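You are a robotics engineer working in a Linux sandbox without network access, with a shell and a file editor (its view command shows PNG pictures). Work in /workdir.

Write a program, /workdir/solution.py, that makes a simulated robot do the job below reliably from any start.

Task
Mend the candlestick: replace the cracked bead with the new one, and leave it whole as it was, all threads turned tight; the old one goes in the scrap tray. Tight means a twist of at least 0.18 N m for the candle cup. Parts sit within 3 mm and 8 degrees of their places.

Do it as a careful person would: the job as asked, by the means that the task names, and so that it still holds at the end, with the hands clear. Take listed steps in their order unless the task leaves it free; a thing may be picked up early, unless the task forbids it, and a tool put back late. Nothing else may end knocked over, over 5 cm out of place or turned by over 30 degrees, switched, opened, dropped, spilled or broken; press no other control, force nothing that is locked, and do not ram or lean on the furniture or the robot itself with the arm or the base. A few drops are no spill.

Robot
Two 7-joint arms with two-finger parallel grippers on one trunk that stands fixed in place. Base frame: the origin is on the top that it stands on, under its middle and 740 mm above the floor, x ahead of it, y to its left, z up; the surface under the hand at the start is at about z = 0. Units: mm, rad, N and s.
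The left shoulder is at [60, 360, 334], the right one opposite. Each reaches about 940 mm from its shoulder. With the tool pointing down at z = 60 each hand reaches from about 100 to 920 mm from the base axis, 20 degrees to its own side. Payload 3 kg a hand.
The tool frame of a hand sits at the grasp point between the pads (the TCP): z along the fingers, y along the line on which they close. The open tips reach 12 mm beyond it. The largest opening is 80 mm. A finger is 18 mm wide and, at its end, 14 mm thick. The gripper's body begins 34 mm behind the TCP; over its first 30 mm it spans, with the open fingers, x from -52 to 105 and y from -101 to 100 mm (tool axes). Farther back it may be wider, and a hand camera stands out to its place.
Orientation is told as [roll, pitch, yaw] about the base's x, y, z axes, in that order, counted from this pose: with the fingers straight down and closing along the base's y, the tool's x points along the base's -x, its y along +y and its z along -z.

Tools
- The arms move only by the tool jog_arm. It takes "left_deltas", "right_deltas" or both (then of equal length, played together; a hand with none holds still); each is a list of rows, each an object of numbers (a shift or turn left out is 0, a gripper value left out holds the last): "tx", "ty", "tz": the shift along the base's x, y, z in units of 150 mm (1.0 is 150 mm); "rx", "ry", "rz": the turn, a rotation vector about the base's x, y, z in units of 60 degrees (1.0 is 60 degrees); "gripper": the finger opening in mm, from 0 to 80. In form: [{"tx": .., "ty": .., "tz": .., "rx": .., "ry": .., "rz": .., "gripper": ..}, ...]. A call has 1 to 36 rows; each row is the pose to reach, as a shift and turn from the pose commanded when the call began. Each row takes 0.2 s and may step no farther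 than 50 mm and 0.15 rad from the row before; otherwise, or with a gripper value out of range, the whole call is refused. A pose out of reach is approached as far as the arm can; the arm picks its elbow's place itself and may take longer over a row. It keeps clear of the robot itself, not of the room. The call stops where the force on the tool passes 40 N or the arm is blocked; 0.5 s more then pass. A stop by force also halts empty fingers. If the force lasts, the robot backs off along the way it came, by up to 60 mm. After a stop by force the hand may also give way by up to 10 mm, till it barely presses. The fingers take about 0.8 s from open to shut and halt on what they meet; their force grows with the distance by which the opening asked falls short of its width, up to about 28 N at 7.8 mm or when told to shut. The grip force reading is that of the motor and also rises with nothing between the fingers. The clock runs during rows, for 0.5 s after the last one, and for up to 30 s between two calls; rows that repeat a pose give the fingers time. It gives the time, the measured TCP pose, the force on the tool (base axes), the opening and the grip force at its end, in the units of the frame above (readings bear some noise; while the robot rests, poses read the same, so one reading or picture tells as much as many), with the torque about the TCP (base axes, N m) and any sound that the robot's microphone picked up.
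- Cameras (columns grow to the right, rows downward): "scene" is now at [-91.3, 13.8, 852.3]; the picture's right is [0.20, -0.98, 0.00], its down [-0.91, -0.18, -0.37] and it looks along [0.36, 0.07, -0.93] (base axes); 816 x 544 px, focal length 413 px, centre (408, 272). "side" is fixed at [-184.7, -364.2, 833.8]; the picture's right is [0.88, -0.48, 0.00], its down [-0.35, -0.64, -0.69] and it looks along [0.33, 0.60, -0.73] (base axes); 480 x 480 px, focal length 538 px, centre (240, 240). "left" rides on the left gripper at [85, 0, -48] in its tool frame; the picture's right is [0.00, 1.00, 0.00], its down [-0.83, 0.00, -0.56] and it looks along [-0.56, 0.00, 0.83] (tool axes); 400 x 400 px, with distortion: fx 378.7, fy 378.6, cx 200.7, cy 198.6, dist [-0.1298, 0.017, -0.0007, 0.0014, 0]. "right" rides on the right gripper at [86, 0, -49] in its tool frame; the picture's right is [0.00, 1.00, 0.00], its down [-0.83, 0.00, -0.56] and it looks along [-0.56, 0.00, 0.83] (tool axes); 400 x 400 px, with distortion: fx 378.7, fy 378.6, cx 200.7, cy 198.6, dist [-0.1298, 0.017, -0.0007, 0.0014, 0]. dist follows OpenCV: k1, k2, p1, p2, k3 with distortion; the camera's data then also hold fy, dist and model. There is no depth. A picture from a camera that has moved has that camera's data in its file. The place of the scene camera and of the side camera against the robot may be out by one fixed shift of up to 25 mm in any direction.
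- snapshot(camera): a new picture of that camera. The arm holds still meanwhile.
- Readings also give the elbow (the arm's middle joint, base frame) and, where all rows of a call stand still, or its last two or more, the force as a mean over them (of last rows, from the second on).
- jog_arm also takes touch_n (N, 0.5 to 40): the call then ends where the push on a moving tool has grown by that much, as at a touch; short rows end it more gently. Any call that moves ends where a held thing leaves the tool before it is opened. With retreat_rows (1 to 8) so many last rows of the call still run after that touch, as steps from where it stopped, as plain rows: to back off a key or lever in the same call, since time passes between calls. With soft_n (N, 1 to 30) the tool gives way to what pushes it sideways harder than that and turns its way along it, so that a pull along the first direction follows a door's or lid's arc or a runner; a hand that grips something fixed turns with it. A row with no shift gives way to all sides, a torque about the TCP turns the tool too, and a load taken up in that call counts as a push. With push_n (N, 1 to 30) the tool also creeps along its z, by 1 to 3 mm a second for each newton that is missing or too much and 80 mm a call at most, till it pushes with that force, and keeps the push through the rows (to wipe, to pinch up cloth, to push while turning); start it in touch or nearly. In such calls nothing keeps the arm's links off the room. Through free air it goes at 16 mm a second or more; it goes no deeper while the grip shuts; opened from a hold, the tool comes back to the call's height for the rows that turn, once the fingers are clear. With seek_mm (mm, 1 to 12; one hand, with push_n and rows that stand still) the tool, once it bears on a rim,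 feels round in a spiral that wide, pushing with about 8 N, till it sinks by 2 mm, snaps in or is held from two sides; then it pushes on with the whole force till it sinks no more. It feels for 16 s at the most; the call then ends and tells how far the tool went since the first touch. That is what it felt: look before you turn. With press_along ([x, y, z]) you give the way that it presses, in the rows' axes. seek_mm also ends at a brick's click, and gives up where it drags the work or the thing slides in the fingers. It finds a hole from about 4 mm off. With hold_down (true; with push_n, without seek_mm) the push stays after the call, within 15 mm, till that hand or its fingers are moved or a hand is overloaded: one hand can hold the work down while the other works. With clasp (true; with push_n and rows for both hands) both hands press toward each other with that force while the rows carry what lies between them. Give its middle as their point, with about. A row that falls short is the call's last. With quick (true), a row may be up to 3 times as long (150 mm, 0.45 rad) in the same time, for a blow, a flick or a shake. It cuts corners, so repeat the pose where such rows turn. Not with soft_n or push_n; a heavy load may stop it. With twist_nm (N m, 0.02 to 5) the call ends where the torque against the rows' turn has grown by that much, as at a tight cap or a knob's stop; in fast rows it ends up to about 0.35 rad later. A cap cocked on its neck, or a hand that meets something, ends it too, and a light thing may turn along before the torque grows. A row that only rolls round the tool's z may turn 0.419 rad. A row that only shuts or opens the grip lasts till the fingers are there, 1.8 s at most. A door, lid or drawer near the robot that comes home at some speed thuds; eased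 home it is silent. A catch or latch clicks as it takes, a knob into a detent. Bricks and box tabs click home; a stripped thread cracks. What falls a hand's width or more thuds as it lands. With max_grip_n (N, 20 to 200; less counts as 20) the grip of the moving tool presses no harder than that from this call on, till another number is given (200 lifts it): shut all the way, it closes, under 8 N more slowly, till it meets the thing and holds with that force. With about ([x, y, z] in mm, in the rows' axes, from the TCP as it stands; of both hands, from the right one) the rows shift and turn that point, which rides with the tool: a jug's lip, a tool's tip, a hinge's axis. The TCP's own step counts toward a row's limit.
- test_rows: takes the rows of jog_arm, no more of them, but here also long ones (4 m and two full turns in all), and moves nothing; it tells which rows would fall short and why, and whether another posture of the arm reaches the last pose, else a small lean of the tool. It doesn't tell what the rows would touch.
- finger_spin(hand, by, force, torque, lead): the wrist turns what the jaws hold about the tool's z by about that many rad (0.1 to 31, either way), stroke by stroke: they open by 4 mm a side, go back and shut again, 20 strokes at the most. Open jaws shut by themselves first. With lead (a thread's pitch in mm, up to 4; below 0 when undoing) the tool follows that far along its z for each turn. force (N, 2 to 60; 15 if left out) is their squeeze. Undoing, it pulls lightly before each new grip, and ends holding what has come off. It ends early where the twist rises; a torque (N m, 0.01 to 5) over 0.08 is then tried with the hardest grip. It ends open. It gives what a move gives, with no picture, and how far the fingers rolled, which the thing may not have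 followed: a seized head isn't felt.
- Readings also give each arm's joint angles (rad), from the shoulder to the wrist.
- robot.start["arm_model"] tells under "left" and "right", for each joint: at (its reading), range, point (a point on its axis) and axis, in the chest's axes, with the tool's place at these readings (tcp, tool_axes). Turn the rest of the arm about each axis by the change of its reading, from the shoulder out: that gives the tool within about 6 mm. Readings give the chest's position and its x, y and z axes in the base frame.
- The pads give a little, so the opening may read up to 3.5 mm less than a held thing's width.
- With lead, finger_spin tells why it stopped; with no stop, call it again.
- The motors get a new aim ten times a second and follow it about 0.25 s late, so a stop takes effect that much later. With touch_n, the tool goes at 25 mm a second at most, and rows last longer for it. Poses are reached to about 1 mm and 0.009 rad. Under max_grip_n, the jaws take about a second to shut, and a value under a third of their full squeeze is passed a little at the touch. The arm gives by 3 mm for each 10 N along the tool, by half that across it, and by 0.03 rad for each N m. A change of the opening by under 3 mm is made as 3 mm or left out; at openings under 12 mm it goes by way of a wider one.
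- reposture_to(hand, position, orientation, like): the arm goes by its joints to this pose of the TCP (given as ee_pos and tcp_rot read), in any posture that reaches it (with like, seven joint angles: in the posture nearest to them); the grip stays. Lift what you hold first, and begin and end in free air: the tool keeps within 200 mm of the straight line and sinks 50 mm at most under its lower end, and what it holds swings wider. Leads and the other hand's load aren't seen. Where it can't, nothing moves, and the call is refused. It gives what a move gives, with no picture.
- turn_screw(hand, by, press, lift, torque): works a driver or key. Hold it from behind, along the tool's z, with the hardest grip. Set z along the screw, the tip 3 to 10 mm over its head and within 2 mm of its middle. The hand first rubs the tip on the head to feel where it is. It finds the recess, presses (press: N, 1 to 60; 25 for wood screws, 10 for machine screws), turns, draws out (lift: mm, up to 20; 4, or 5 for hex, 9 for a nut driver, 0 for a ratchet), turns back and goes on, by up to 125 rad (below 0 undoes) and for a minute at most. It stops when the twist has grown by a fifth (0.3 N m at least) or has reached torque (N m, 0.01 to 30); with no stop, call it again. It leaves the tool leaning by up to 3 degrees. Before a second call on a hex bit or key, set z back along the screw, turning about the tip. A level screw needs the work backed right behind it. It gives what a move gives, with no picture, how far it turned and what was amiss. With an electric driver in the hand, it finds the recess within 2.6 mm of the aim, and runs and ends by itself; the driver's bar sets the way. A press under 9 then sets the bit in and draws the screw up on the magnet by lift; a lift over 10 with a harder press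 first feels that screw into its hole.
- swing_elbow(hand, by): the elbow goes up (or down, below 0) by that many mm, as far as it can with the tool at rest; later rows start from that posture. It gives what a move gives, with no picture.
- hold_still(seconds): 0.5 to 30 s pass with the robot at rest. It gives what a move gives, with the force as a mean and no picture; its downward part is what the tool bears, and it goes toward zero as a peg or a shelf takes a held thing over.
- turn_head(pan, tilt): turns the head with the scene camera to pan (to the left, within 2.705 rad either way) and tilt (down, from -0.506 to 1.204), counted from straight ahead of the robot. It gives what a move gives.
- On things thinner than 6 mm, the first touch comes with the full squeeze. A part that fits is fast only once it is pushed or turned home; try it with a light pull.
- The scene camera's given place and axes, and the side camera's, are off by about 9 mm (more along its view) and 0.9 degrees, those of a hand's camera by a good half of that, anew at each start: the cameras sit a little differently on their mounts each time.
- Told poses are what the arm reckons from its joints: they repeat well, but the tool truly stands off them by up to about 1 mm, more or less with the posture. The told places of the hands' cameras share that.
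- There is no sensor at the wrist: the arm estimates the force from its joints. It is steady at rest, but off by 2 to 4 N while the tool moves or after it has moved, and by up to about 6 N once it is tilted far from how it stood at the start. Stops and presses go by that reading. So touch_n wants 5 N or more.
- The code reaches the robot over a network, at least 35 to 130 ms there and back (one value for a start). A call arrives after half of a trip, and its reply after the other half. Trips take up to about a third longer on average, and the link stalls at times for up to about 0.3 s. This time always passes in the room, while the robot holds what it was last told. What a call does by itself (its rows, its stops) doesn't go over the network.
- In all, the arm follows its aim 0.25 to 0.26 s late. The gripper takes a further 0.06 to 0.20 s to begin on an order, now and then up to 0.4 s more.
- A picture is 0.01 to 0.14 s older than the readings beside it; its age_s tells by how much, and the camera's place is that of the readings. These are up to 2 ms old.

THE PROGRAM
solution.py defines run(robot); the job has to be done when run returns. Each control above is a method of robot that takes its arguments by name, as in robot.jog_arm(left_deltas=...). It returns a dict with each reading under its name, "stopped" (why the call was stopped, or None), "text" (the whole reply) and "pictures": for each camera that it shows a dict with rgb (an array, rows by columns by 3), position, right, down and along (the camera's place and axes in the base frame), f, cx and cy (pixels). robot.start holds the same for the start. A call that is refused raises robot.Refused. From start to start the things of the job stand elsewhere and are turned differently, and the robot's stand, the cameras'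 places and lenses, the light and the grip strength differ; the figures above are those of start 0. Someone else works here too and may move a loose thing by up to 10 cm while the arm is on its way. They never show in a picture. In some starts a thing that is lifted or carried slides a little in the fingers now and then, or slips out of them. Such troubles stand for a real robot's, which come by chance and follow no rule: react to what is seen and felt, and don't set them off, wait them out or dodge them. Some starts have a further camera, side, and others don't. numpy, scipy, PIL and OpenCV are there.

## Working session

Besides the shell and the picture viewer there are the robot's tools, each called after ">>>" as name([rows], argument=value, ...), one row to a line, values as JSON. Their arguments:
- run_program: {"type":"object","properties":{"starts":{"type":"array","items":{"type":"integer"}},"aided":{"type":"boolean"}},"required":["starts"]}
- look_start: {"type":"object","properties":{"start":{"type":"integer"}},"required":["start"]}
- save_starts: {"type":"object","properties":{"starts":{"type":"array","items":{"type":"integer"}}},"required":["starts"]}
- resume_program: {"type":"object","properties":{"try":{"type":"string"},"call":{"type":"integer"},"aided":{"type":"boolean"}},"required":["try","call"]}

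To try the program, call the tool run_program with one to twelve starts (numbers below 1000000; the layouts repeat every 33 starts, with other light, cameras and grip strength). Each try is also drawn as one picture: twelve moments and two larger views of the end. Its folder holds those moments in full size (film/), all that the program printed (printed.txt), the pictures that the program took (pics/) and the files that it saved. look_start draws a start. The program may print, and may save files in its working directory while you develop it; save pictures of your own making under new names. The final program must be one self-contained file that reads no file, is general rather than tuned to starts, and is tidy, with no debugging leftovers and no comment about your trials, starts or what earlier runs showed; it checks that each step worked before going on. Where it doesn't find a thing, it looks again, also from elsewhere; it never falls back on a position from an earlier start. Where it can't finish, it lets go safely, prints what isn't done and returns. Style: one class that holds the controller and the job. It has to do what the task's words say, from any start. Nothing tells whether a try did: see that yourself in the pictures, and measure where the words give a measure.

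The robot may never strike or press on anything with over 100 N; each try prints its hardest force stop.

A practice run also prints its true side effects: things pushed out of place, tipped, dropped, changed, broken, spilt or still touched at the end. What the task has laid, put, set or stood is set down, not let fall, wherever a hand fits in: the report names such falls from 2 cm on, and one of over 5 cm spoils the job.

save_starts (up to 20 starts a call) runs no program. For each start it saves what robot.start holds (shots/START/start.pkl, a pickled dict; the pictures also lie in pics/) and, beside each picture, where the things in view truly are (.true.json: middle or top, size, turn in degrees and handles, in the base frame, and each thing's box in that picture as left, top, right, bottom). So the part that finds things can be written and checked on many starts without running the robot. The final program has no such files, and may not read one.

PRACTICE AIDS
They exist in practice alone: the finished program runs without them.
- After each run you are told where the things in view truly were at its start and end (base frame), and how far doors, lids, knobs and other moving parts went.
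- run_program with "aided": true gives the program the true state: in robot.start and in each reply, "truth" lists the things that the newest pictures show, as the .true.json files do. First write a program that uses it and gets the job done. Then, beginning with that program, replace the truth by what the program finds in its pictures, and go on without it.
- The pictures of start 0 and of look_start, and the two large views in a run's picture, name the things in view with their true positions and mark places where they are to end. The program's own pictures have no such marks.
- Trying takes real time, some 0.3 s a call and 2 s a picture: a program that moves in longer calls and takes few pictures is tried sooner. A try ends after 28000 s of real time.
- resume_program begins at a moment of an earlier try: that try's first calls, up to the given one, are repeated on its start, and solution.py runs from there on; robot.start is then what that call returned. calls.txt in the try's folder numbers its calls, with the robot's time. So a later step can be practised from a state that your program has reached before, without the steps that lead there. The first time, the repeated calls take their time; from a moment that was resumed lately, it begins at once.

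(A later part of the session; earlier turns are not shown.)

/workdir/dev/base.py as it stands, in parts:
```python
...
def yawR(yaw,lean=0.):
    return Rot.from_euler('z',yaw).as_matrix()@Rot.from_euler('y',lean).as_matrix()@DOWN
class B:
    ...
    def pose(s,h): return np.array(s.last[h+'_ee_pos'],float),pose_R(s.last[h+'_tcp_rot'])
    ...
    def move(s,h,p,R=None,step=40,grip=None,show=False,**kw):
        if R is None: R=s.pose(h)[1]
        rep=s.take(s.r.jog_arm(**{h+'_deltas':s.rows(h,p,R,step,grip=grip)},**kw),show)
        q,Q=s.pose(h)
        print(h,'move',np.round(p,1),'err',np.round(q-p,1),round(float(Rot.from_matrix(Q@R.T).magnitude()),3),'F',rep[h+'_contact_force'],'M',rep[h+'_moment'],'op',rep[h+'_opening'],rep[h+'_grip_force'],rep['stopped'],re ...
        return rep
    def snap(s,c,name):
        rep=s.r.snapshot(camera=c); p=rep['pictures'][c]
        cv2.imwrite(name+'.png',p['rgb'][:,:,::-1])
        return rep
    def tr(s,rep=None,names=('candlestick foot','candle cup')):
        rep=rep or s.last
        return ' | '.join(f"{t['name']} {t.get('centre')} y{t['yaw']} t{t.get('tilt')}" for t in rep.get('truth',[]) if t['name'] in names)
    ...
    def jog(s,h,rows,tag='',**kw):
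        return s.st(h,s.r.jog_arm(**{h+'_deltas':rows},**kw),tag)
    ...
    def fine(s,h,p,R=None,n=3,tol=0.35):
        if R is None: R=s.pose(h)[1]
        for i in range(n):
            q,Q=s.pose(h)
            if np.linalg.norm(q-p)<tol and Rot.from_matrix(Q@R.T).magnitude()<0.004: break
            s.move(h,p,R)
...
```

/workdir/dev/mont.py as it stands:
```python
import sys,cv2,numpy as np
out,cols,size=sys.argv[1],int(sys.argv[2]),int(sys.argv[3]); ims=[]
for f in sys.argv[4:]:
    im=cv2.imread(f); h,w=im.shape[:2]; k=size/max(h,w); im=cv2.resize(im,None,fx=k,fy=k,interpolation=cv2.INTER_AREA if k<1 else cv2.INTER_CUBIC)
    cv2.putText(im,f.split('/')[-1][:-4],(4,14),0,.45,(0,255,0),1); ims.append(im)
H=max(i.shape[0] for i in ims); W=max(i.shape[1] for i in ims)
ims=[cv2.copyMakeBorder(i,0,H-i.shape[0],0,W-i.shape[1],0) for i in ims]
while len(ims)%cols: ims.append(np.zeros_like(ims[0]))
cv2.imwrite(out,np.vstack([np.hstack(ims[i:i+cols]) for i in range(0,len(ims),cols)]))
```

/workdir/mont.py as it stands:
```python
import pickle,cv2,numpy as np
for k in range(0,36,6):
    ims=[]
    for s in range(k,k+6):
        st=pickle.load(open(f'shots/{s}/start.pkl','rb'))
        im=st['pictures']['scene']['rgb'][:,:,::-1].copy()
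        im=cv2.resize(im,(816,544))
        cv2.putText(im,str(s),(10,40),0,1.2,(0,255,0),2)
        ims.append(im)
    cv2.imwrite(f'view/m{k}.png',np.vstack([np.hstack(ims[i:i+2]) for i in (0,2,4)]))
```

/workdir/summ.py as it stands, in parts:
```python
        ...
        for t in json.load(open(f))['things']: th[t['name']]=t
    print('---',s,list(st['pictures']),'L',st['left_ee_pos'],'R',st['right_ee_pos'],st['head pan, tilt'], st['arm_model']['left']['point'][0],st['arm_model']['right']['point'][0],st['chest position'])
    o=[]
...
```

View /workdir/view/a.png

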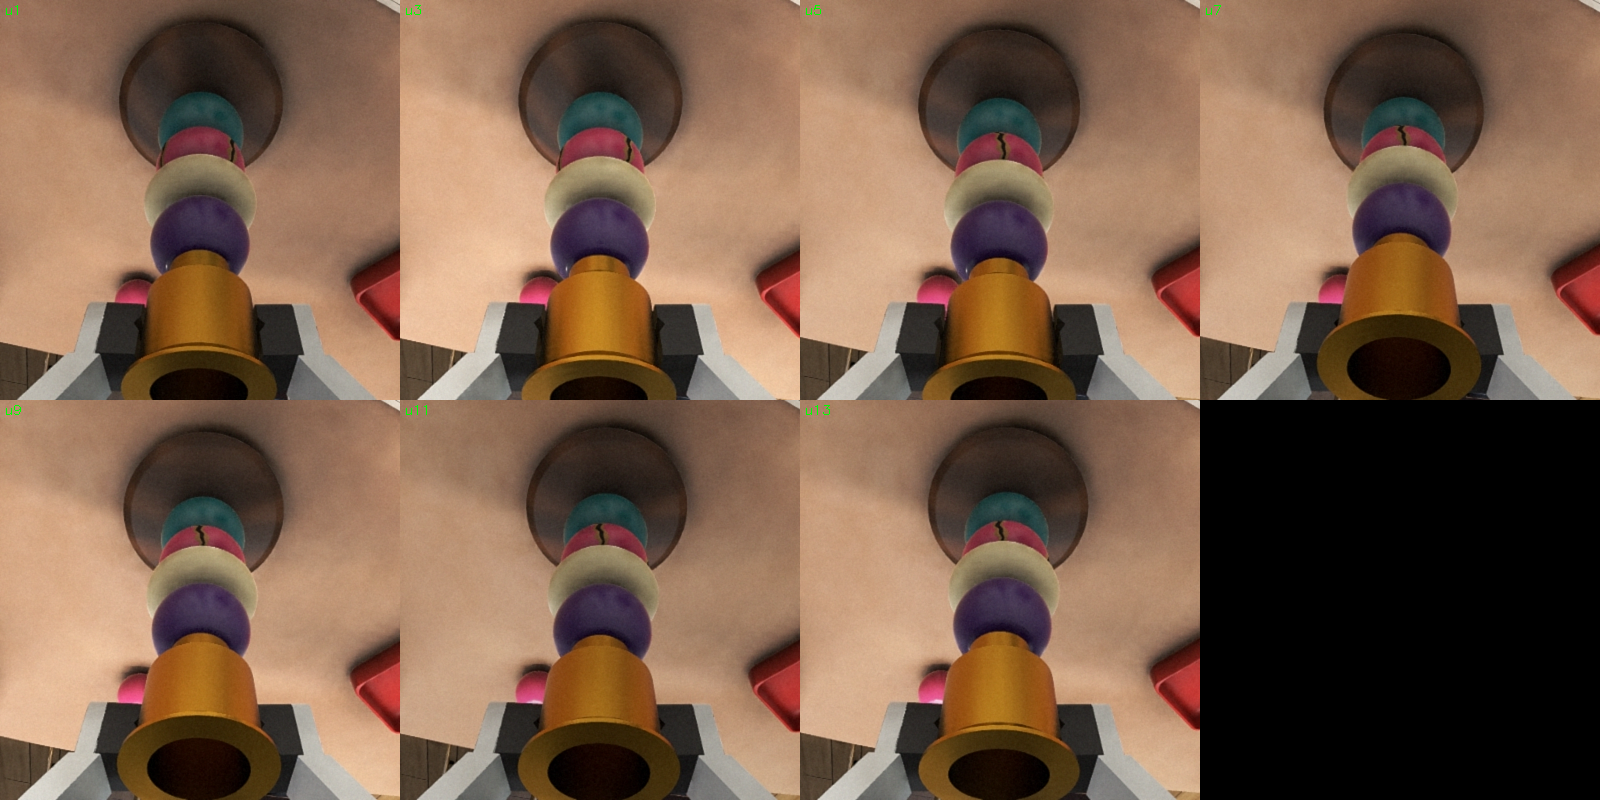

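```bash
cd /workdir/runs/009_start0; grep -E '^(close|open)' printed.txt | cut -c1-170 | sed -n 9,24p; tail -5 calls.txt
```

```text
close 55.4 [264.6, 124.2, 182.9] 16.9 F [0.9, -0.5, -0.7] Mz 0.19 0.0 29.5 foot [266, 124] -118 cup 174 82 0 rel -160 
open 58.8 [264.5, 124.0, 183.3] -164.5 F [0.4, 0.5, -1.3] Mz 0.03 0.0 48.4 foot [264, 126] -114 cup 175 -100 0 rel 14 
close 68.2 [264.6, 124.9, 184.6] 17.3 F [0.0, 2.1, -0.3] Mz 0.03 0.0 29.5 foot [264, 125] -114 cup 175 -100 0 rel 14 
open 71.9 [266.5, 122.5, 185.0] -164.2 F [0.8, 1.7, -2.3] Mz 0.12 0.0 48.4 foot [268, 121] -103 cup 175 79 0 rel -178 
close 81.8 [265.1, 123.6, 184.7] 17.2 F [1.1, -1.7, -1.9] Mz 0.06 0.0 29.5 foot [267, 123] -103 cup 176 79 1 rel -178 
open 85.8 [264.6, 124.3, 185.1] -164.1 F [-0.4, 1.2, -0.4] Mz 0.04 0.0 47.5 foot [259, 123] -78 cup 176 -102 0 rel -24 
close 96.0 [264.6, 124.3, 185.7] 17.5 F [0.3, 2.0, -0.4] Mz 0.15 0.0 29.5 foot [259, 123] -78 cup 176 -102 0 rel -24 
open 99.5 [263.9, 124.4, 187.9] -164.2 F [0.3, 1.3, -0.4] Mz 0.04 0.0 47.5 foot [258, 121] -75 cup 176 76 0 rel 151 
close 108.9 [265.8, 123.8, 186.5] 17.1 F [1.3, 0.0, -0.3] Mz 0.17 0.0 29.4 foot [258, 121] -75 cup 176 76 0 rel 151 
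open 112.7 [264.9, 124.5, 189.4] -164.3 F [0.4, 1.3, -2.4] Mz 0.08 0.0 48.4 foot [258, 120] -74 cup 176 -101 0 rel -27 
close 119.8 [264.8, 123.8, 186.7] 17.6 F [0.8, -0.2, -2.1] Mz 0.21 0.0 29.4 foot [258, 120] -74 cup 176 -100 0 rel -26 
open 123.4 [263.6, 124.1, 189.4] -163.8 F [2.0, 2.0, -2.4] Mz 0.2 0.0 48.4 foot [258, 120] -73 cup 176 77 0 rel 150 
close 132.6 [265.6, 123.6, 186.9] 17.1 F [1.4, -1.0, -0.9] Mz 0.15 0.0 29.4 foot [258, 120] -73 cup 176 78 0 rel 151 
open 136.2 [264.7, 124.2, 189.5] -164.4 F [0.6, 0.4, -2.3] Mz 0.1 0.0 48.4 foot [259, 119] -73 cup 176 -97 0 rel -24 
close 146.2 [265.0, 123.5, 188.2] 16.9 F [0.7, -0.6, -0.9] Mz -0.01 0.0 29.2 foot [258, 120] -73 cup 177 -98 1 rel -25 
open 149.9 [264.8, 123.4, 190.4] -164.5 F [-0.5, -1.3, -2.5] Mz 0.14 0.0 48.1 foot [265, 124] -70 cup 181 80 8 rel 150 
121 183.4 s jog_arm
122 185.1 s jog_arm
123 187.3 s jog_arm
124 187.3 s snapshot
125 188.3 s jog_arm
```

```bash
cd /workdir; cat > dev/e7.py <<'E'
def run(robot):
    b=B(robot); h='right'
    def T(n): return np.array([t for t in b.last['truth'] if t['name']==n][0]['centre'])
    def show(n): print('   ',b.tr(names=('candlestick foot',n)))
    Y=yawR(1.2)
    b.move(h,[261,117,240],yawR(2.4)); b.move(h,[261,117,240],Y,grip=60)
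    parks={'candle cup':(265,10),'small bead':(265,-50),'flat bead':(330,-20),'cracked bead':(200,0)}
    for n,dz,hh in (('candle cup',8,20),('small bead',0,13),('flat bead',3,9.5),('cracked bead',0,18)):
        c=T(n); k=n.split()[0]
        b.move(h,[c[0],c[1],230],Y); b.snap(h,k+'0')
        b.move(h,c+[0,0,dz],Y,step=20); b.fine(h,c+[0,0,dz],Y,n=2)
        b.snap(h,k+'1')
        b.jog(h,[dict(gripper=0)],'close'); b.snap(h,k+'2')
        b.move(h,[c[0],c[1],200],Y,step=8); b.snap(h,k+'3'); show(n)
        b.move(h,[c[0],c[1],230],Y); 
        b.move(h,[*parks[n],230],Y); b.move(h,[*parks[n],hh+dz+8],Y)
        b.move(h,[*parks[n],hh+dz-4],Y,step=3,touch_n=5); show(n)
        b.jog(h,[dict(gripper=60)],'open'); show(n)
        b.move(h,[*parks[n],70],Y); b.snap(h,k+'4')
        b.move(h,[*parks[n],230],Y)
    c=T('candlestick foot')
    b.move(h,[c[0],c[1],200],Y);b.snap(h,'rod0')
    b.move(h,[c[0],c[1],165],Y);b.snap(h,'rod1')
    b.move(h,[c[0],c[1],230],Y)
E
cat dev/base.py dev/e7.py > solution.py
```

```text
(no output)
```

>>> resume_program(try="009_start0", call=125, aided=true)

```text
start 0: the program crashed; ended at 256 s after 70 calls; force stops 6, the hardest at 42 N; side effects: cs foot is still touched; picture: runs/010_start0/film.png
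truly, at the start (base frame, mm): candlestick foot middle [265.0, 124.0, 81.0], turned -122.0 degrees; large bead middle [265.0, 124.0, 51.0], turned -122.0 degrees; bead middle [84.0, 128.0, 18.0], turned 9.0 degrees; flat bead middle [265.0, 124.0, 117.0], turned -122.0 degrees; small bead middle [265.0, 124.0, 140.0], turned -122.0 degrees; candle cup middle [265.0, 124.0, 173.0], turned -122.0 degrees; cracked bead middle [265.0, 124.0, 90.0], turned -122.0 degrees; scrap tray top [172.0, -121.0, 4.0], turned 148.0 degrees; candlestick leaflet middle [471.0, 207.0, 133.0], turned -96.0 degrees
truly, at the end (base frame, mm): candlestick foot middle [200.0, -8.0, 106.0], turned -67.0 degrees; large bead middle [200.0, -8.0, 77.0], turned -67.0 degrees; bead middle [84.0, 128.0, 18.0], turned 9.0 degrees; flat bead middle [330.0, -20.0, 10.0], turned -68.0 degrees; small bead middle [217.0, -24.0, 13.0], turned -65.0 degrees; candle cup middle [265.0, 10.0, 20.0], turned -10.0 degrees; cracked bead middle [200.0, -7.0, 116.0], turned -67.0 degrees; scrap tray top [172.0, -121.0, 4.0], turned 148.0 degrees; scrap tray middle [172.0, -121.0, 12.0], turned 148.0 degrees; candlestick leaflet middle [471.0, 207.0, 133.0], turned -96.0 degrees
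ded pose is now the measured one [0.321, 0.389, 0.819, 2.313, -0.52, 0.597, 0.34]
right move [261. 117.  90.] err [ 1.5  5.2 37.8] 0.027 F [0.3, -0.1, -1.2] M [0.03, 0.14, 0.13] op 59.5 0.1 stopped in row 1 (right hand): the force on the tool passed its limit at 40 N (the readings are from after the stop); the commanded pose is now the measured one [0.325, 0.387, 0.815, 2.314, -0.524, 0.592, 0.346]
close [262.9, 122.0, 127.7] [-0.002, -0.026, 1.198] F [1.0, -0.5, -1.6] M [0.07, 0.2, 0.13] op 5.8 27.5 {'stopped': None, 'clock': 249.7, "right joints allow a turn about the tool's z of": [1.92, -4.363], 'stops so far': '5, the hardest at 42 N'}
     candlestick foot [261.0, 117.0, 81.0] y-68.0 t0 | candle cup [264.0, 10.0, 20.0] y-10.0 t0
right move [261. 117. 200.] err [-0.6 -0.2 -0.6] 0.003 F [-0.4, -0.8, -6.6] M [0.18, 0.04, -0.1] op 5.8 28.1 None [0.171, 0.187, 1.002, 2.314, -0.237, 0.742, 0.145]
    candlestick foot [258.0, 110.0, 153.0] y-68.0 t2 | cracked bead [258.0, 110.0, 162.0] y-68.0 t2
right move [261. 117. 230.] err [0.5 0.7 0.8] 0.002 F [0.7, 0.4, -6.5] M [0.08, 0.37, 0.06] op 5.8 28.8 None [0.127, 0.093, 1.049, 2.295, -0.112, 0.803, 0.052]
right move [200   0 230] err [ 0.4 -0.2 -0.1] 0.005 F [-0.8, 0.5, -5.7] M [0.16, 0.26, 0.16] op 5.8 27.6 None [0.375, -0.489, 0.864, 2.697, 0.492, 0.84, -0.365]
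right move [200   0  26] err [  1.7  -0.5 127.4] 0.012 F [0.4, 0.8, -2.9] M [0.0, 0.33, 0.0] op 5.8 27.9 stopped in row 4 (right hand): the force on the tool passed its limit at 40 N (the readings are from after the stop); the commanded pose is now the measured one [0.218, -0.232, 1.054, 2.754, 0.379, 0.536, -0.271]
Traceback (most recent call last):
  File "solution.py", line 84, in run
    b.move(h,[*parks[n],hh+dz-4],Y,step=3,touch_n=5); show(n)
    ~~~~~~^^^^^^^^^^^^^^^^^^^^^^^^^^^^^^^^^^^^^^^^^^
  File "solution.py", line 32, in move
    rep=s.take(s.r.jog_arm(**{h+'_deltas':s.rows(h,p,R,step,grip=grip)},**kw),show)
               ~~~~~~~~~~~^^^^^^^^^^^^^^^^^^^^^^^^^^^^^^^^^^^^^^^^^^^^^^^^^^^
Refused: the rows must be a list of 1 to 36 entries
```

```bash
cd /workdir/runs/010_start0; grep -v move printed.txt | cut -c1-150 | grep -v 'candle cup .*176'; python3 ../../dev/mont.py ../../view/a.png 5 330 candle[0-4].png small[0-4].png flat[0-4].png cracked[0-4].png rod?.png
```

```text
close [261.0, 116.4, 184.0] [0.0, -0.009, 1.202] F [0.7, 0.2, -1.1] M [0.15, 0.15, 0.17] op 29.5 28.4 {'stopped': None, 'clock': 197.7, "right joints 
    candlestick foot [261.0, 116.0, 81.0] y-68.0 t0 | candle cup [261.0, 117.0, 192.0] y-10.0 t1
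    candlestick foot [261.0, 116.0, 81.0] y-68.0 t0 | candle cup [265.0, 10.0, 20.0] y-10.0 t1
open [265.1, 10.1, 27.8] [-0.002, -0.002, 1.201] F [0.7, 0.3, -0.9] M [-0.08, 0.24, 0.22] op 60.4 0.1 {'stopped': None, 'clock': 205.2, "right joints 
     candlestick foot [261.0, 116.0, 81.0] y-68.0 t0 | candle cup [265.0, 10.0, 20.0] y-10.0 t0
    candlestick foot [261.0, 116.0, 81.0] y-68.0 t0 | candle cup [265.0, 10.0, 20.0] y-10.0 t0
close [261.3, 116.9, 140.1] [0.002, -0.002, 1.204] F [0.2, 0.5, -1.0] M [-0.21, 0.07, 0.03] op 32.9 28.1 {'stopped': None, 'clock': 213.3, "right join
     candlestick foot [261.0, 116.0, 81.0] y-68.0 t0 | candle cup [265.0, 10.0, 20.0] y-10.0 t0
    candlestick foot [261.0, 116.0, 81.0] y-68.0 t0 | small bead [261.0, 116.0, 199.0] y-65.0 t0
    candlestick foot [261.0, 116.0, 81.0] y-68.0 t0 | small bead [265.0, -51.0, 13.0] y-65.0 t0
open [265.6, -50.1, 12.6] [0.0, 0.0, 1.199] F [0.9, 0.6, 0.1] M [0.03, 0.17, 0.17] op 59.7 0.1 {'stopped': None, 'clock': 222.3, "right joints allow a
     candlestick foot [261.0, 116.0, 81.0] y-68.0 t0 | candle cup [265.0, 10.0, 20.0] y-10.0 t0
    candlestick foot [261.0, 116.0, 81.0] y-68.0 t0 | small bead [265.0, -51.0, 13.0] y-65.0 t0
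close [261.6, 116.9, 127.8] [-0.002, -0.011, 1.201] F [0.3, -1.5, 0.1] M [0.19, 0.12, 0.1] op 42.6 28.3 {'stopped': 'stopped in row 1 (right hand): th
     candlestick foot [261.0, 117.0, 81.0] y-68.0 t0 | candle cup [265.0, 10.0, 20.0] y-10.0 t0
    candlestick foot [261.0, 117.0, 81.0] y-68.0 t0 | flat bead [261.0, 116.0, 190.0] y-68.0 t1
    candlestick foot [261.0, 117.0, 81.0] y-68.0 t0 | flat bead [330.0, -20.0, 10.0] y-68.0 t0
open [329.6, -19.7, 19.4] [0.0, 0.0, 1.201] F [0.5, 0.8, -0.9] M [-0.04, 0.07, 0.23] op 59.5 0.1 {'stopped': None, 'clock': 240.3, "right joints allow
     candlestick foot [261.0, 117.0, 81.0] y-68.0 t0 | candle cup [264.0, 10.0, 20.0] y-10.0 t0
    candlestick foot [261.0, 117.0, 81.0] y-68.0 t0 | flat bead [330.0, -20.0, 10.0] y-68.0 t0
close [262.9, 122.0, 127.7] [-0.002, -0.026, 1.198] F [1.0, -0.5, -1.6] M [0.07, 0.2, 0.13] op 5.8 27.5 {'stopped': None, 'clock': 249.7, "right joint
     candlestick foot [261.0, 117.0, 81.0] y-68.0 t0 | candle cup [264.0, 10.0, 20.0] y-10.0 t0
    candlestick foot [258.0, 110.0, 153.0] y-68.0 t2 | cracked bead [258.0, 110.0, 162.0] y-68.0 t2
Traceback (most recent call last):
  File "solution.py", line 84, in run
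    rep=s.take(s.r.jog_arm(**{h+'_deltas':s.rows(h,p,R,step,grip=grip)},**kw),show)
               ~~~~~~~~~~~^^^^^^^^^^^^^^^^^^^^^^^^^^^^^^^^^^^^^^^^^^^^^^^^^^^
Refused: the rows must be a list of 1 to 36 entries[ WARN:0@0.069] global loadsave.cpp:275 findDecoder imread_('rod?.png'): can't open/read file: check file path/integrity
Traceback (most recent call last):
  File "/workdir/runs/010_start0/../../dev/mont.py", line 4, in <module>
    im=cv2.imread(f); h,w=im.shape[:2]; k=size/max(h,w); im=cv2.resize(im,None,fx=k,fy=k,interpolation=cv2.INTER_AREA if k<1 else cv2.INTER_CUBIC)
                          ^^^^^^^^
AttributeError: 'NoneType' object has no attribute 'shape'
```

View /workdir/view/a.png

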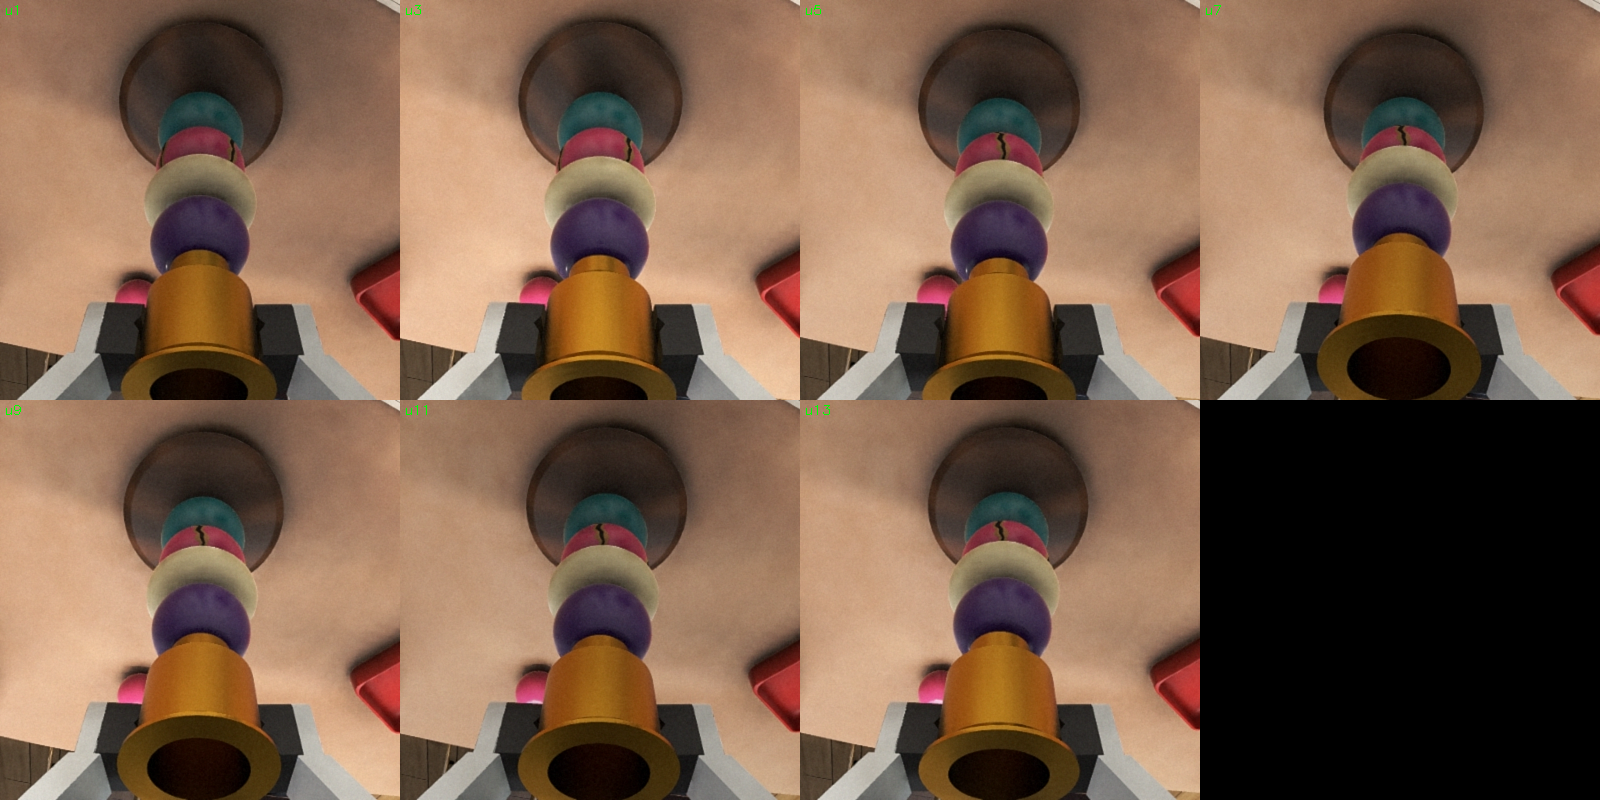

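```bash
cd /workdir/runs/010_start0; python3 ../../dev/mont.py ../../view/a.png 4 400 candle[134].png small0.png small[234].png flat0.png flat[34].png cracked[01].png
```

```text
(no output)
```

View /workdir/view/a.png

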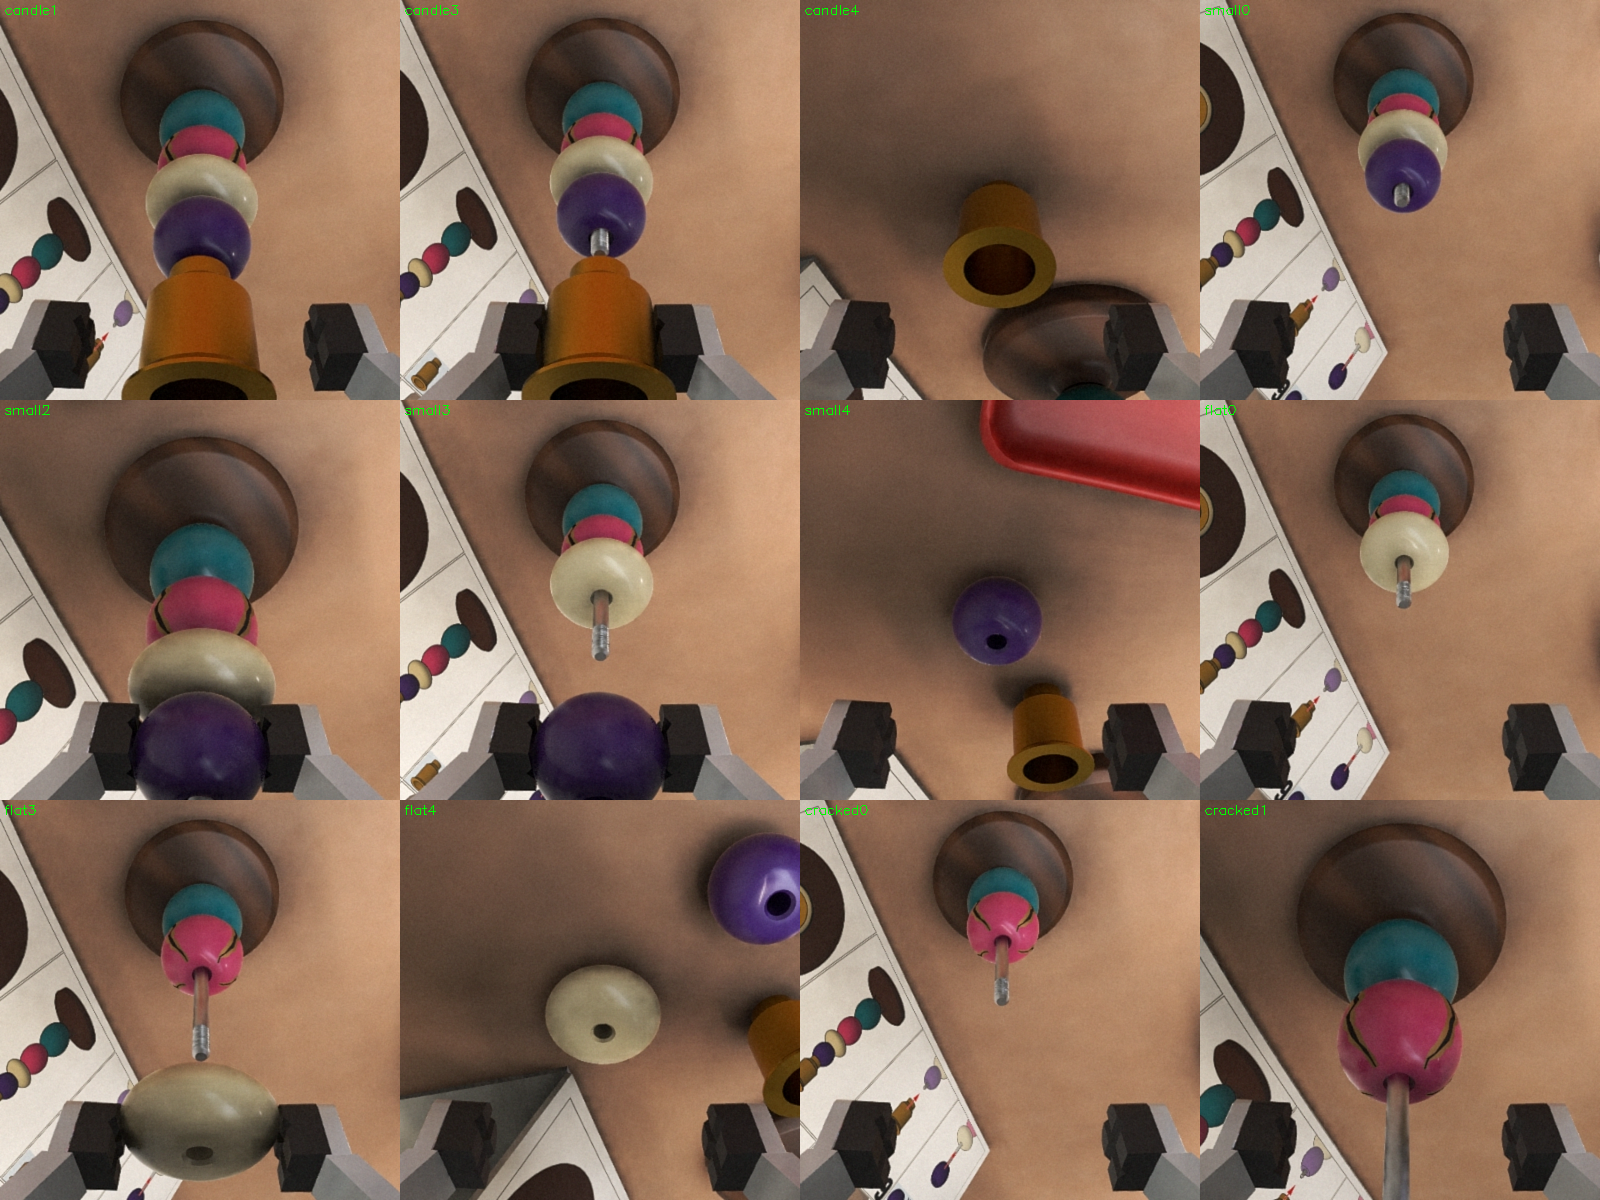

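```bash
cd /workdir; cat > dev/e8.py <<'E'
def run(robot):
    b=B(robot); h='right'
    robot.turn_head(pan=0,tilt=1.2)
    b.move('left',[450,260,420],yawR(-1.571)); b.move('left',[450,260,380],yawR(-1.571,-0.98))
    b.move('right',[450,-30,420],yawR(0)); b.snap('left','h0')
    b.move('right',[450,-30,420],yawR(1.571)); b.snap('left','h1')
    b.move('right',[450,20,440],yawR(1.571+1.571)); b.snap('left','h2')
    b.move('left',[480,400,420],yawR(-1.571))
    b.move(h,[330,-100,330],yawR(2.2)); b.move(h,[330,-100,330],yawR(2.8,-0.9)); b.snap(h,'m0')
    b.move(h,[280,-100,200],yawR(2.8,-0.9)); b.snap(h,'m1')
    b.move(h,[280,-100,120],yawR(2.8,-0.7)); b.snap(h,'m2')
    robot.turn_head(pan=1.571,tilt=1.2); b.snap(h,'m3')
    b.move(h,[280,-100,330],yawR(2.8,-0.9)); b.snap(h,'m4')
    b.move(h,[280,-100,520],yawR(2.8,-1.2)); b.snap(h,'m5')
    robot.turn_head(pan=0,tilt=1.2); b.snap(h,'m6')
    b.move(h,[300,-30,300],yawR(1.57,-0.3))
    for lean in (0,0.6,0.96,1.1,1.25):
        b.move(h,[300,10,80],yawR(1.5,-lean)); b.move(h,[300,10,45],yawR(1.5,-lean))
        b.move(h,[300,10,5],yawR(1.5,-lean),step=3,touch_n=5); print('lean',lean,b.pose(h)[0])
        b.move(h,[300,10,80],yawR(1.5,-lean))
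E
cat dev/base.py dev/e8.py > solution.py
```

```text
(no output)
```

>>> run_program(starts=[15], aided=true)

```text
start 15: the program ran to its end; ended at 54 s after 46 calls; force stops 0; side effects: cs cup is still touched; picture: runs/011_start15/film.png
truly, at the start (base frame, mm): candlestick foot middle [240.0, -79.0, 81.0], turned 134.0 degrees; large bead middle [240.0, -79.0, 51.0], turned 134.0 degrees; bead middle [109.0, 39.0, 18.0], turned -77.0 degrees; flat bead middle [240.0, -79.0, 117.0], turned 134.0 degrees; small bead middle [240.0, -79.0, 140.0], turned 134.0 degrees; candle cup middle [240.0, -79.0, 173.0], turned 134.0 degrees; cracked bead middle [240.0, -79.0, 90.0], turned 134.0 degrees; scrap tray top [85.0, 163.0, 4.0], turned 119.0 degrees
truly, at the end (base frame, mm): candlestick foot middle [234.0, -92.0, 81.0], turned 122.0 degrees; large bead middle [234.0, -92.0, 51.0], turned 122.0 degrees; bead middle [109.0, 39.0, 18.0], turned -77.0 degrees; flat bead middle [234.0, -92.0, 118.0], turned 122.0 degrees; small bead middle [234.0, -92.0, 140.0], turned 122.0 degrees; candle cup middle [234.0, -92.0, 173.0], turned 127.0 degrees; cracked bead middle [234.0, -92.0, 90.0], turned 122.0 degrees; scrap tray top [85.0, 163.0, 4.0], turned 119.0 degrees; scrap tray middle [85.0, 163.0, 12.0], turned 119.0 degrees
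err [-1.   0.8 -0.5] 0.01 F [-0.9, -2.3, 0.2] M [0.46, 0.01, -0.15] op 79.9 0.3 None [0.133, 0.497, 0.597, 2.779, -0.405, -0.494, -0.496]
right move [300  10  80] err [-0.3 -0.2 -0.2] 0.253 F [-0.2, -2.2, 0.1] M [0.21, 0.1, -0.23] op 79.9 0.0 None [-0.216, 0.747, 0.962, 2.81, -0.007, -0.562, -1.028]
right move [300  10  45] err [-1.3  0.3 35.8] 0.246 F [0.7, -2.6, 0.7] M [0.18, 0.26, -0.07] op 79.9 0.1 None [-0.209, 0.738, 0.942, 2.812, -0.058, -0.562, -0.986]
right move [300  10   5] err [ 0.2  0.  74.2] 0.237 F [0.0, -1.7, 1.4] M [0.11, 0.3, 0.02] op 79.9 0.1 None [-0.241, 0.778, 0.969, 2.808, -0.017, -0.565, -1.054]
lean 0.96 [300.2  10.   79.2]
right move [300  10  80] err [ 0.2 -0.1 -0.8] 0.236 F [-0.2, -1.3, 3.2] M [-0.04, 0.21, -0.07] op 79.9 0.2 None [-0.241, 0.778, 0.969, 2.808, -0.017, -0.565, -1.054]
right move [300  10  80] err [ 1.1 -0.7 -1.3] 0.37 F [0.1, 0.6, 1.3] M [0.07, 0.24, -0.21] op 79.9 0.0 None [-0.267, 0.803, 0.991, 2.806, 0.014, -0.562, -1.098]
right move [300  10  45] err [ 1.1  0.8 34.4] 0.378 F [1.7, 2.5, 0.1] M [-0.32, 0.32, -0.09] op 79.9 0.0 None [-0.26, 0.817, 1.018, 2.805, 0.093, -0.586, -1.15]
right move [300  10   5] err [ 3.3  0.6 74.9] 0.36 F [-2.7, 3.5, -0.1] M [-0.3, 0.02, -0.7] op 79.9 0.1 stopped in row 3 (right hand): the force on the tool changed by as much as was asked; the commanded pose now lies on the row's line, as far along as the tool got [-0.286, 0.834, 1.019, 2.803, 0.061, -0.576, -1.161]
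lean 1.1 [303.3  10.6  79.9]
right move [300  10  80] err [1.1 2.3 0.8] 0.363 F [2.8, 12.0, 1.6] M [-1.13, 0.38, -0.59] op 79.9 0.2 None [-0.278, 0.848, 1.042, 2.803, 0.126, -0.604, -1.194]
right move [300  10  80] err [-0.2  3.1  0.7] 0.515 F [-3.0, 24.1, -1.0] M [-2.11, -0.28, -2.37] op 79.9 0.1 None [-0.281, 0.864, 1.059, 2.803, 0.166, -0.613, -1.222]
right move [300  10  45] err [-0.2 -1.3 37.3] 0.485 F [-4.1, 5.0, 0.2] M [-0.49, -0.01, -1.05] op 79.9 0.1 None [-0.323, 0.857, 1.023, 2.817, 0.014, -0.574, -1.154]
right move [300  10   5] err [ 0.  -1.1 77.8] 0.488 F [-0.5, -1.5, 3.8] M [-0.11, 0.14, -0.27] op 79.9 0.1 stopped in row 2 (right hand): the force on the tool changed by as much as was asked; the commanded pose now lies on the row's line, as far along as the tool got [-0.321, 0.85, 1.026, 2.817, 0.019, -0.571, -1.15]
lean 1.25 [300.    8.9  82.8]
right move [300  10  80] err [ 0.1 -1.4  3.6] 0.478 F [-1.0, -2.2, 1.1] M [0.35, 0.25, -0.29] op 79.9 0.0 None [-0.349, 0.883, 1.052, 2.817, 0.058, -0.574, -1.211]
```

```bash
cd /workdir/runs/011_start15; cut -c1-140 printed.txt | grep -v -E 'err \[ ?-?[01]\.[0-9 ] +-?[01]\.[0-9 ] +-?[01]\.[0-9 ]\]'; python3 ../../dev/mont.py ../../view/a.png 5 400 h?.png m?.png; ls pics
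```

```text
right move [300  10   5] err [ 0.4  1.7 31.8] 0.013 F [-0.3, -3.0, 0.5] M [0.18, 0.14, -0.12] op 79.9 0.0 stopped in row 6 (right hand): the
lean 0 [300.4  11.7  36.8]
right move [300  10   5] err [ 0.7  0.1 39.6] 0.011 F [-0.9, -1.7, 1.3] M [0.17, 0.13, -0.13] op 79.9 0.0 stopped in row 3 (right hand): the
lean 0.6 [300.7  10.1  44.6]
right move [300  10  45] err [-1.3  0.3 35.8] 0.246 F [0.7, -2.6, 0.7] M [0.18, 0.26, -0.07] op 79.9 0.1 None [-0.209, 0.738, 0.942, 2.812, 
right move [300  10   5] err [ 0.2  0.  74.2] 0.237 F [0.0, -1.7, 1.4] M [0.11, 0.3, 0.02] op 79.9 0.1 None [-0.241, 0.778, 0.969, 2.808, -0
lean 0.96 [300.2  10.   79.2]
right move [300  10  45] err [ 1.1  0.8 34.4] 0.378 F [1.7, 2.5, 0.1] M [-0.32, 0.32, -0.09] op 79.9 0.0 None [-0.26, 0.817, 1.018, 2.805, 0
right move [300  10   5] err [ 3.3  0.6 74.9] 0.36 F [-2.7, 3.5, -0.1] M [-0.3, 0.02, -0.7] op 79.9 0.1 stopped in row 3 (right hand): the f
lean 1.1 [303.3  10.6  79.9]
right move [300  10  80] err [1.1 2.3 0.8] 0.363 F [2.8, 12.0, 1.6] M [-1.13, 0.38, -0.59] op 79.9 0.2 None [-0.278, 0.848, 1.042, 2.803, 0.
right move [300  10  80] err [-0.2  3.1  0.7] 0.515 F [-3.0, 24.1, -1.0] M [-2.11, -0.28, -2.37] op 79.9 0.1 None [-0.281, 0.864, 1.059, 2.8
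right move [300  10  45] err [-0.2 -1.3 37.3] 0.485 F [-4.1, 5.0, 0.2] M [-0.49, -0.01, -1.05] op 79.9 0.1 None [-0.323, 0.857, 1.023, 2.817
right move [300  10   5] err [ 0.  -1.1 77.8] 0.488 F [-0.5, -1.5, 3.8] M [-0.11, 0.14, -0.27] op 79.9 0.1 stopped in row 2 (right hand): th
lean 1.25 [300.    8.9  82.8]
right move [300  10  80] err [ 0.1 -1.4  3.6] 0.478 F [-1.0, -2.2, 1.1] M [0.35, 0.25, -0.29] op 79.9 0.0 None [-0.349, 0.883, 1.052, 2.817,
000_left.json
000_left.png
000_right.json
000_right.png
000_scene.json
000_scene.png
000_side.json
000_side.png
006_left.json
006_left.png
008_left.json
008_left.png
011_left.json
011_left.png
016_right.json
016_right.png
019_right.json
019_right.png
021_right.json
021_right.png
023_right.json
023_right.png
025_right.json
025_right.png
028_right.json
028_right.png
030_right.json
030_right.png
```

View /workdir/view/a.png

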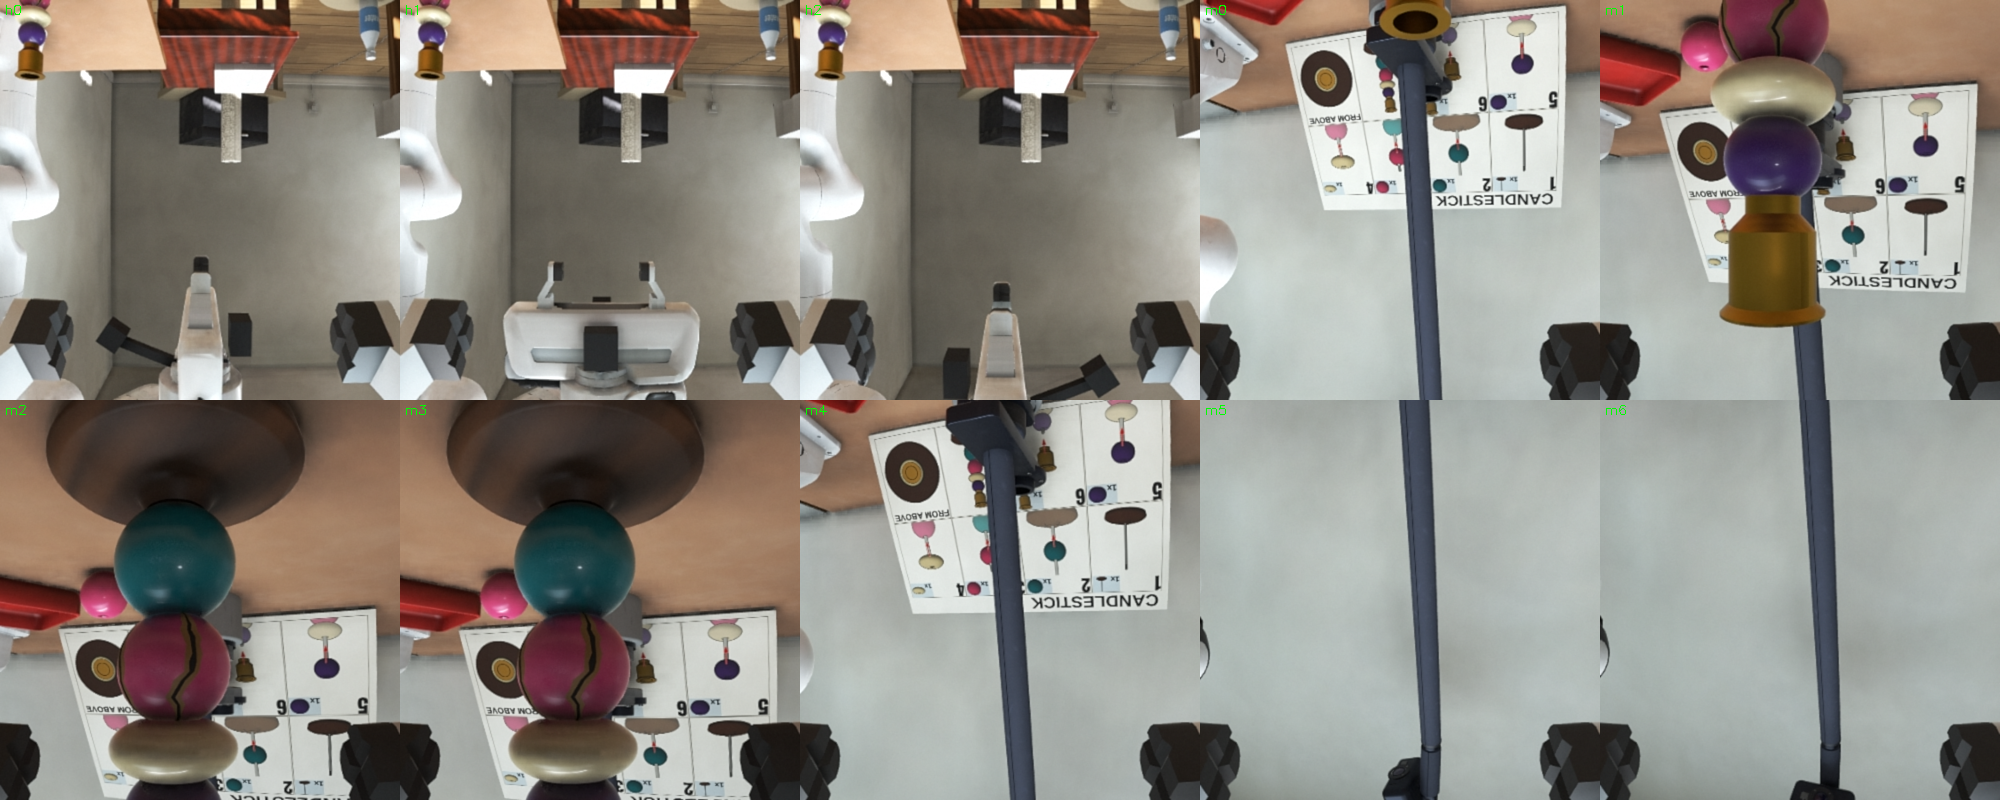

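```bash
cd /workdir; cat > dev/geo.py <<'E'
import json,numpy as np,cv2
def cam(f):
    c=json.load(open(f)); 
    for k in('position','right','down','along'): c[k]=np.array(c[k])
    return c
def proj(c,P):
    d=np.asarray(P,float)-c['position']; x=d@c['right']/(d@c['along']); y=d@c['down']/(d@c['along'])
    if 'dist' in c:
        k1,k2,p1,p2,k3=c['dist']; r=x*x+y*y; g=1+k1*r+k2*r*r+k3*r**3
        x,y=x*g+2*p1*x*y+p2*(r+2*x*x),y*g+p1*(r+2*y*y)+2*p2*x*y
    return np.stack([c['f']*x+c['cx'],c.get('fy',c['f'])*y+c['cy']],-1)
def ortho(png,o,ax,ay,xr,yr,s=4,grid=20):
    c=cam(png[:-4]+'.json'); im=cv2.imread(png)
    X,Y=np.meshgrid(np.arange(xr[0],xr[1],1/s),np.arange(yr[1],yr[0],-1/s))
    uv=proj(c,np.array(o)+X[...,None]*np.array(ax)+Y[...,None]*np.array(ay)).astype(np.float32)
    out=cv2.remap(im,uv[...,0],uv[...,1],cv2.INTER_CUBIC)
    out=(255*(out/255.)**0.7).astype(np.uint8)
    for x in range(int(np.ceil(xr[0]/grid))*grid,int(xr[1]),grid):
        u=int((x-xr[0])*s); out[::3,u]=(0,255,0); cv2.putText(out,str(x),(u+2,12),0,.4,(0,255,255))
    for y in range(int(np.ceil(yr[0]/grid))*grid,int(yr[1]),grid):
        v=min(int((yr[1]-y)*s),out.shape[0]-1); out[v,::3]=(0,255,0); cv2.putText(out,str(y),(2,v-2),0,.4,(0,255,255))
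    return out
E
cat > /tmp/t.py <<'E'
import sys; sys.path.insert(0,'dev')
from geo import *
a=ortho('runs/011_start15/pics/006_left.png',[450,-30,420],[-1,0,0],[0,0,1],(-70,130),(-20,130),s=3.5)
b=ortho('runs/011_start15/pics/008_left.png',[450,-30,420],[-1,0,0],[0,0,1],(-110,110),(-20,130),s=3.5)
print(cam('runs/011_start15/pics/006_left.json'))
r1=np.hstack([a,b])
p='runs/003_start0/pics/'
a=ortho(p+'021_left.png',[0,0,0],[1,0,0],[0,0,1],(-130,115),(-10,290),s=2)
b=ortho(p+'026_side.png',[0,0,0],[1,0,0],[0,0,1],(-130,115),(-10,290),s=2)
c=ortho('runs/011_start15/pics/025_right.png',[0,0,0],[0,1,0],[0,0,1],(-130,115),(-10,290),s=2)
r2=np.hstack([a,b,c]); w=min(r1.shape[1],r2.shape[1])
cv2.imwrite('view/a.png',np.vstack([r1[:,:w],r2[:,:w]]))
E
python3 /tmp/t.py
```

```text
{'position': array([451.3, 347. , 337.3]), 'right': array([ 1.    , -0.0018,  0.    ]), 'down': array([-0.    ,  0.0032,  1.    ]), 'along': array([-0.0018, -1.    ,  0.0032]), 'f': 378.7, 'cx': 200.7, 'cy': 198.6, 'fy': 378.6, 'dist': [-0.1298, 0.017, -0.0007, 0.0014, 0], 'model': 'radial', 'age_s': 0.092}
```

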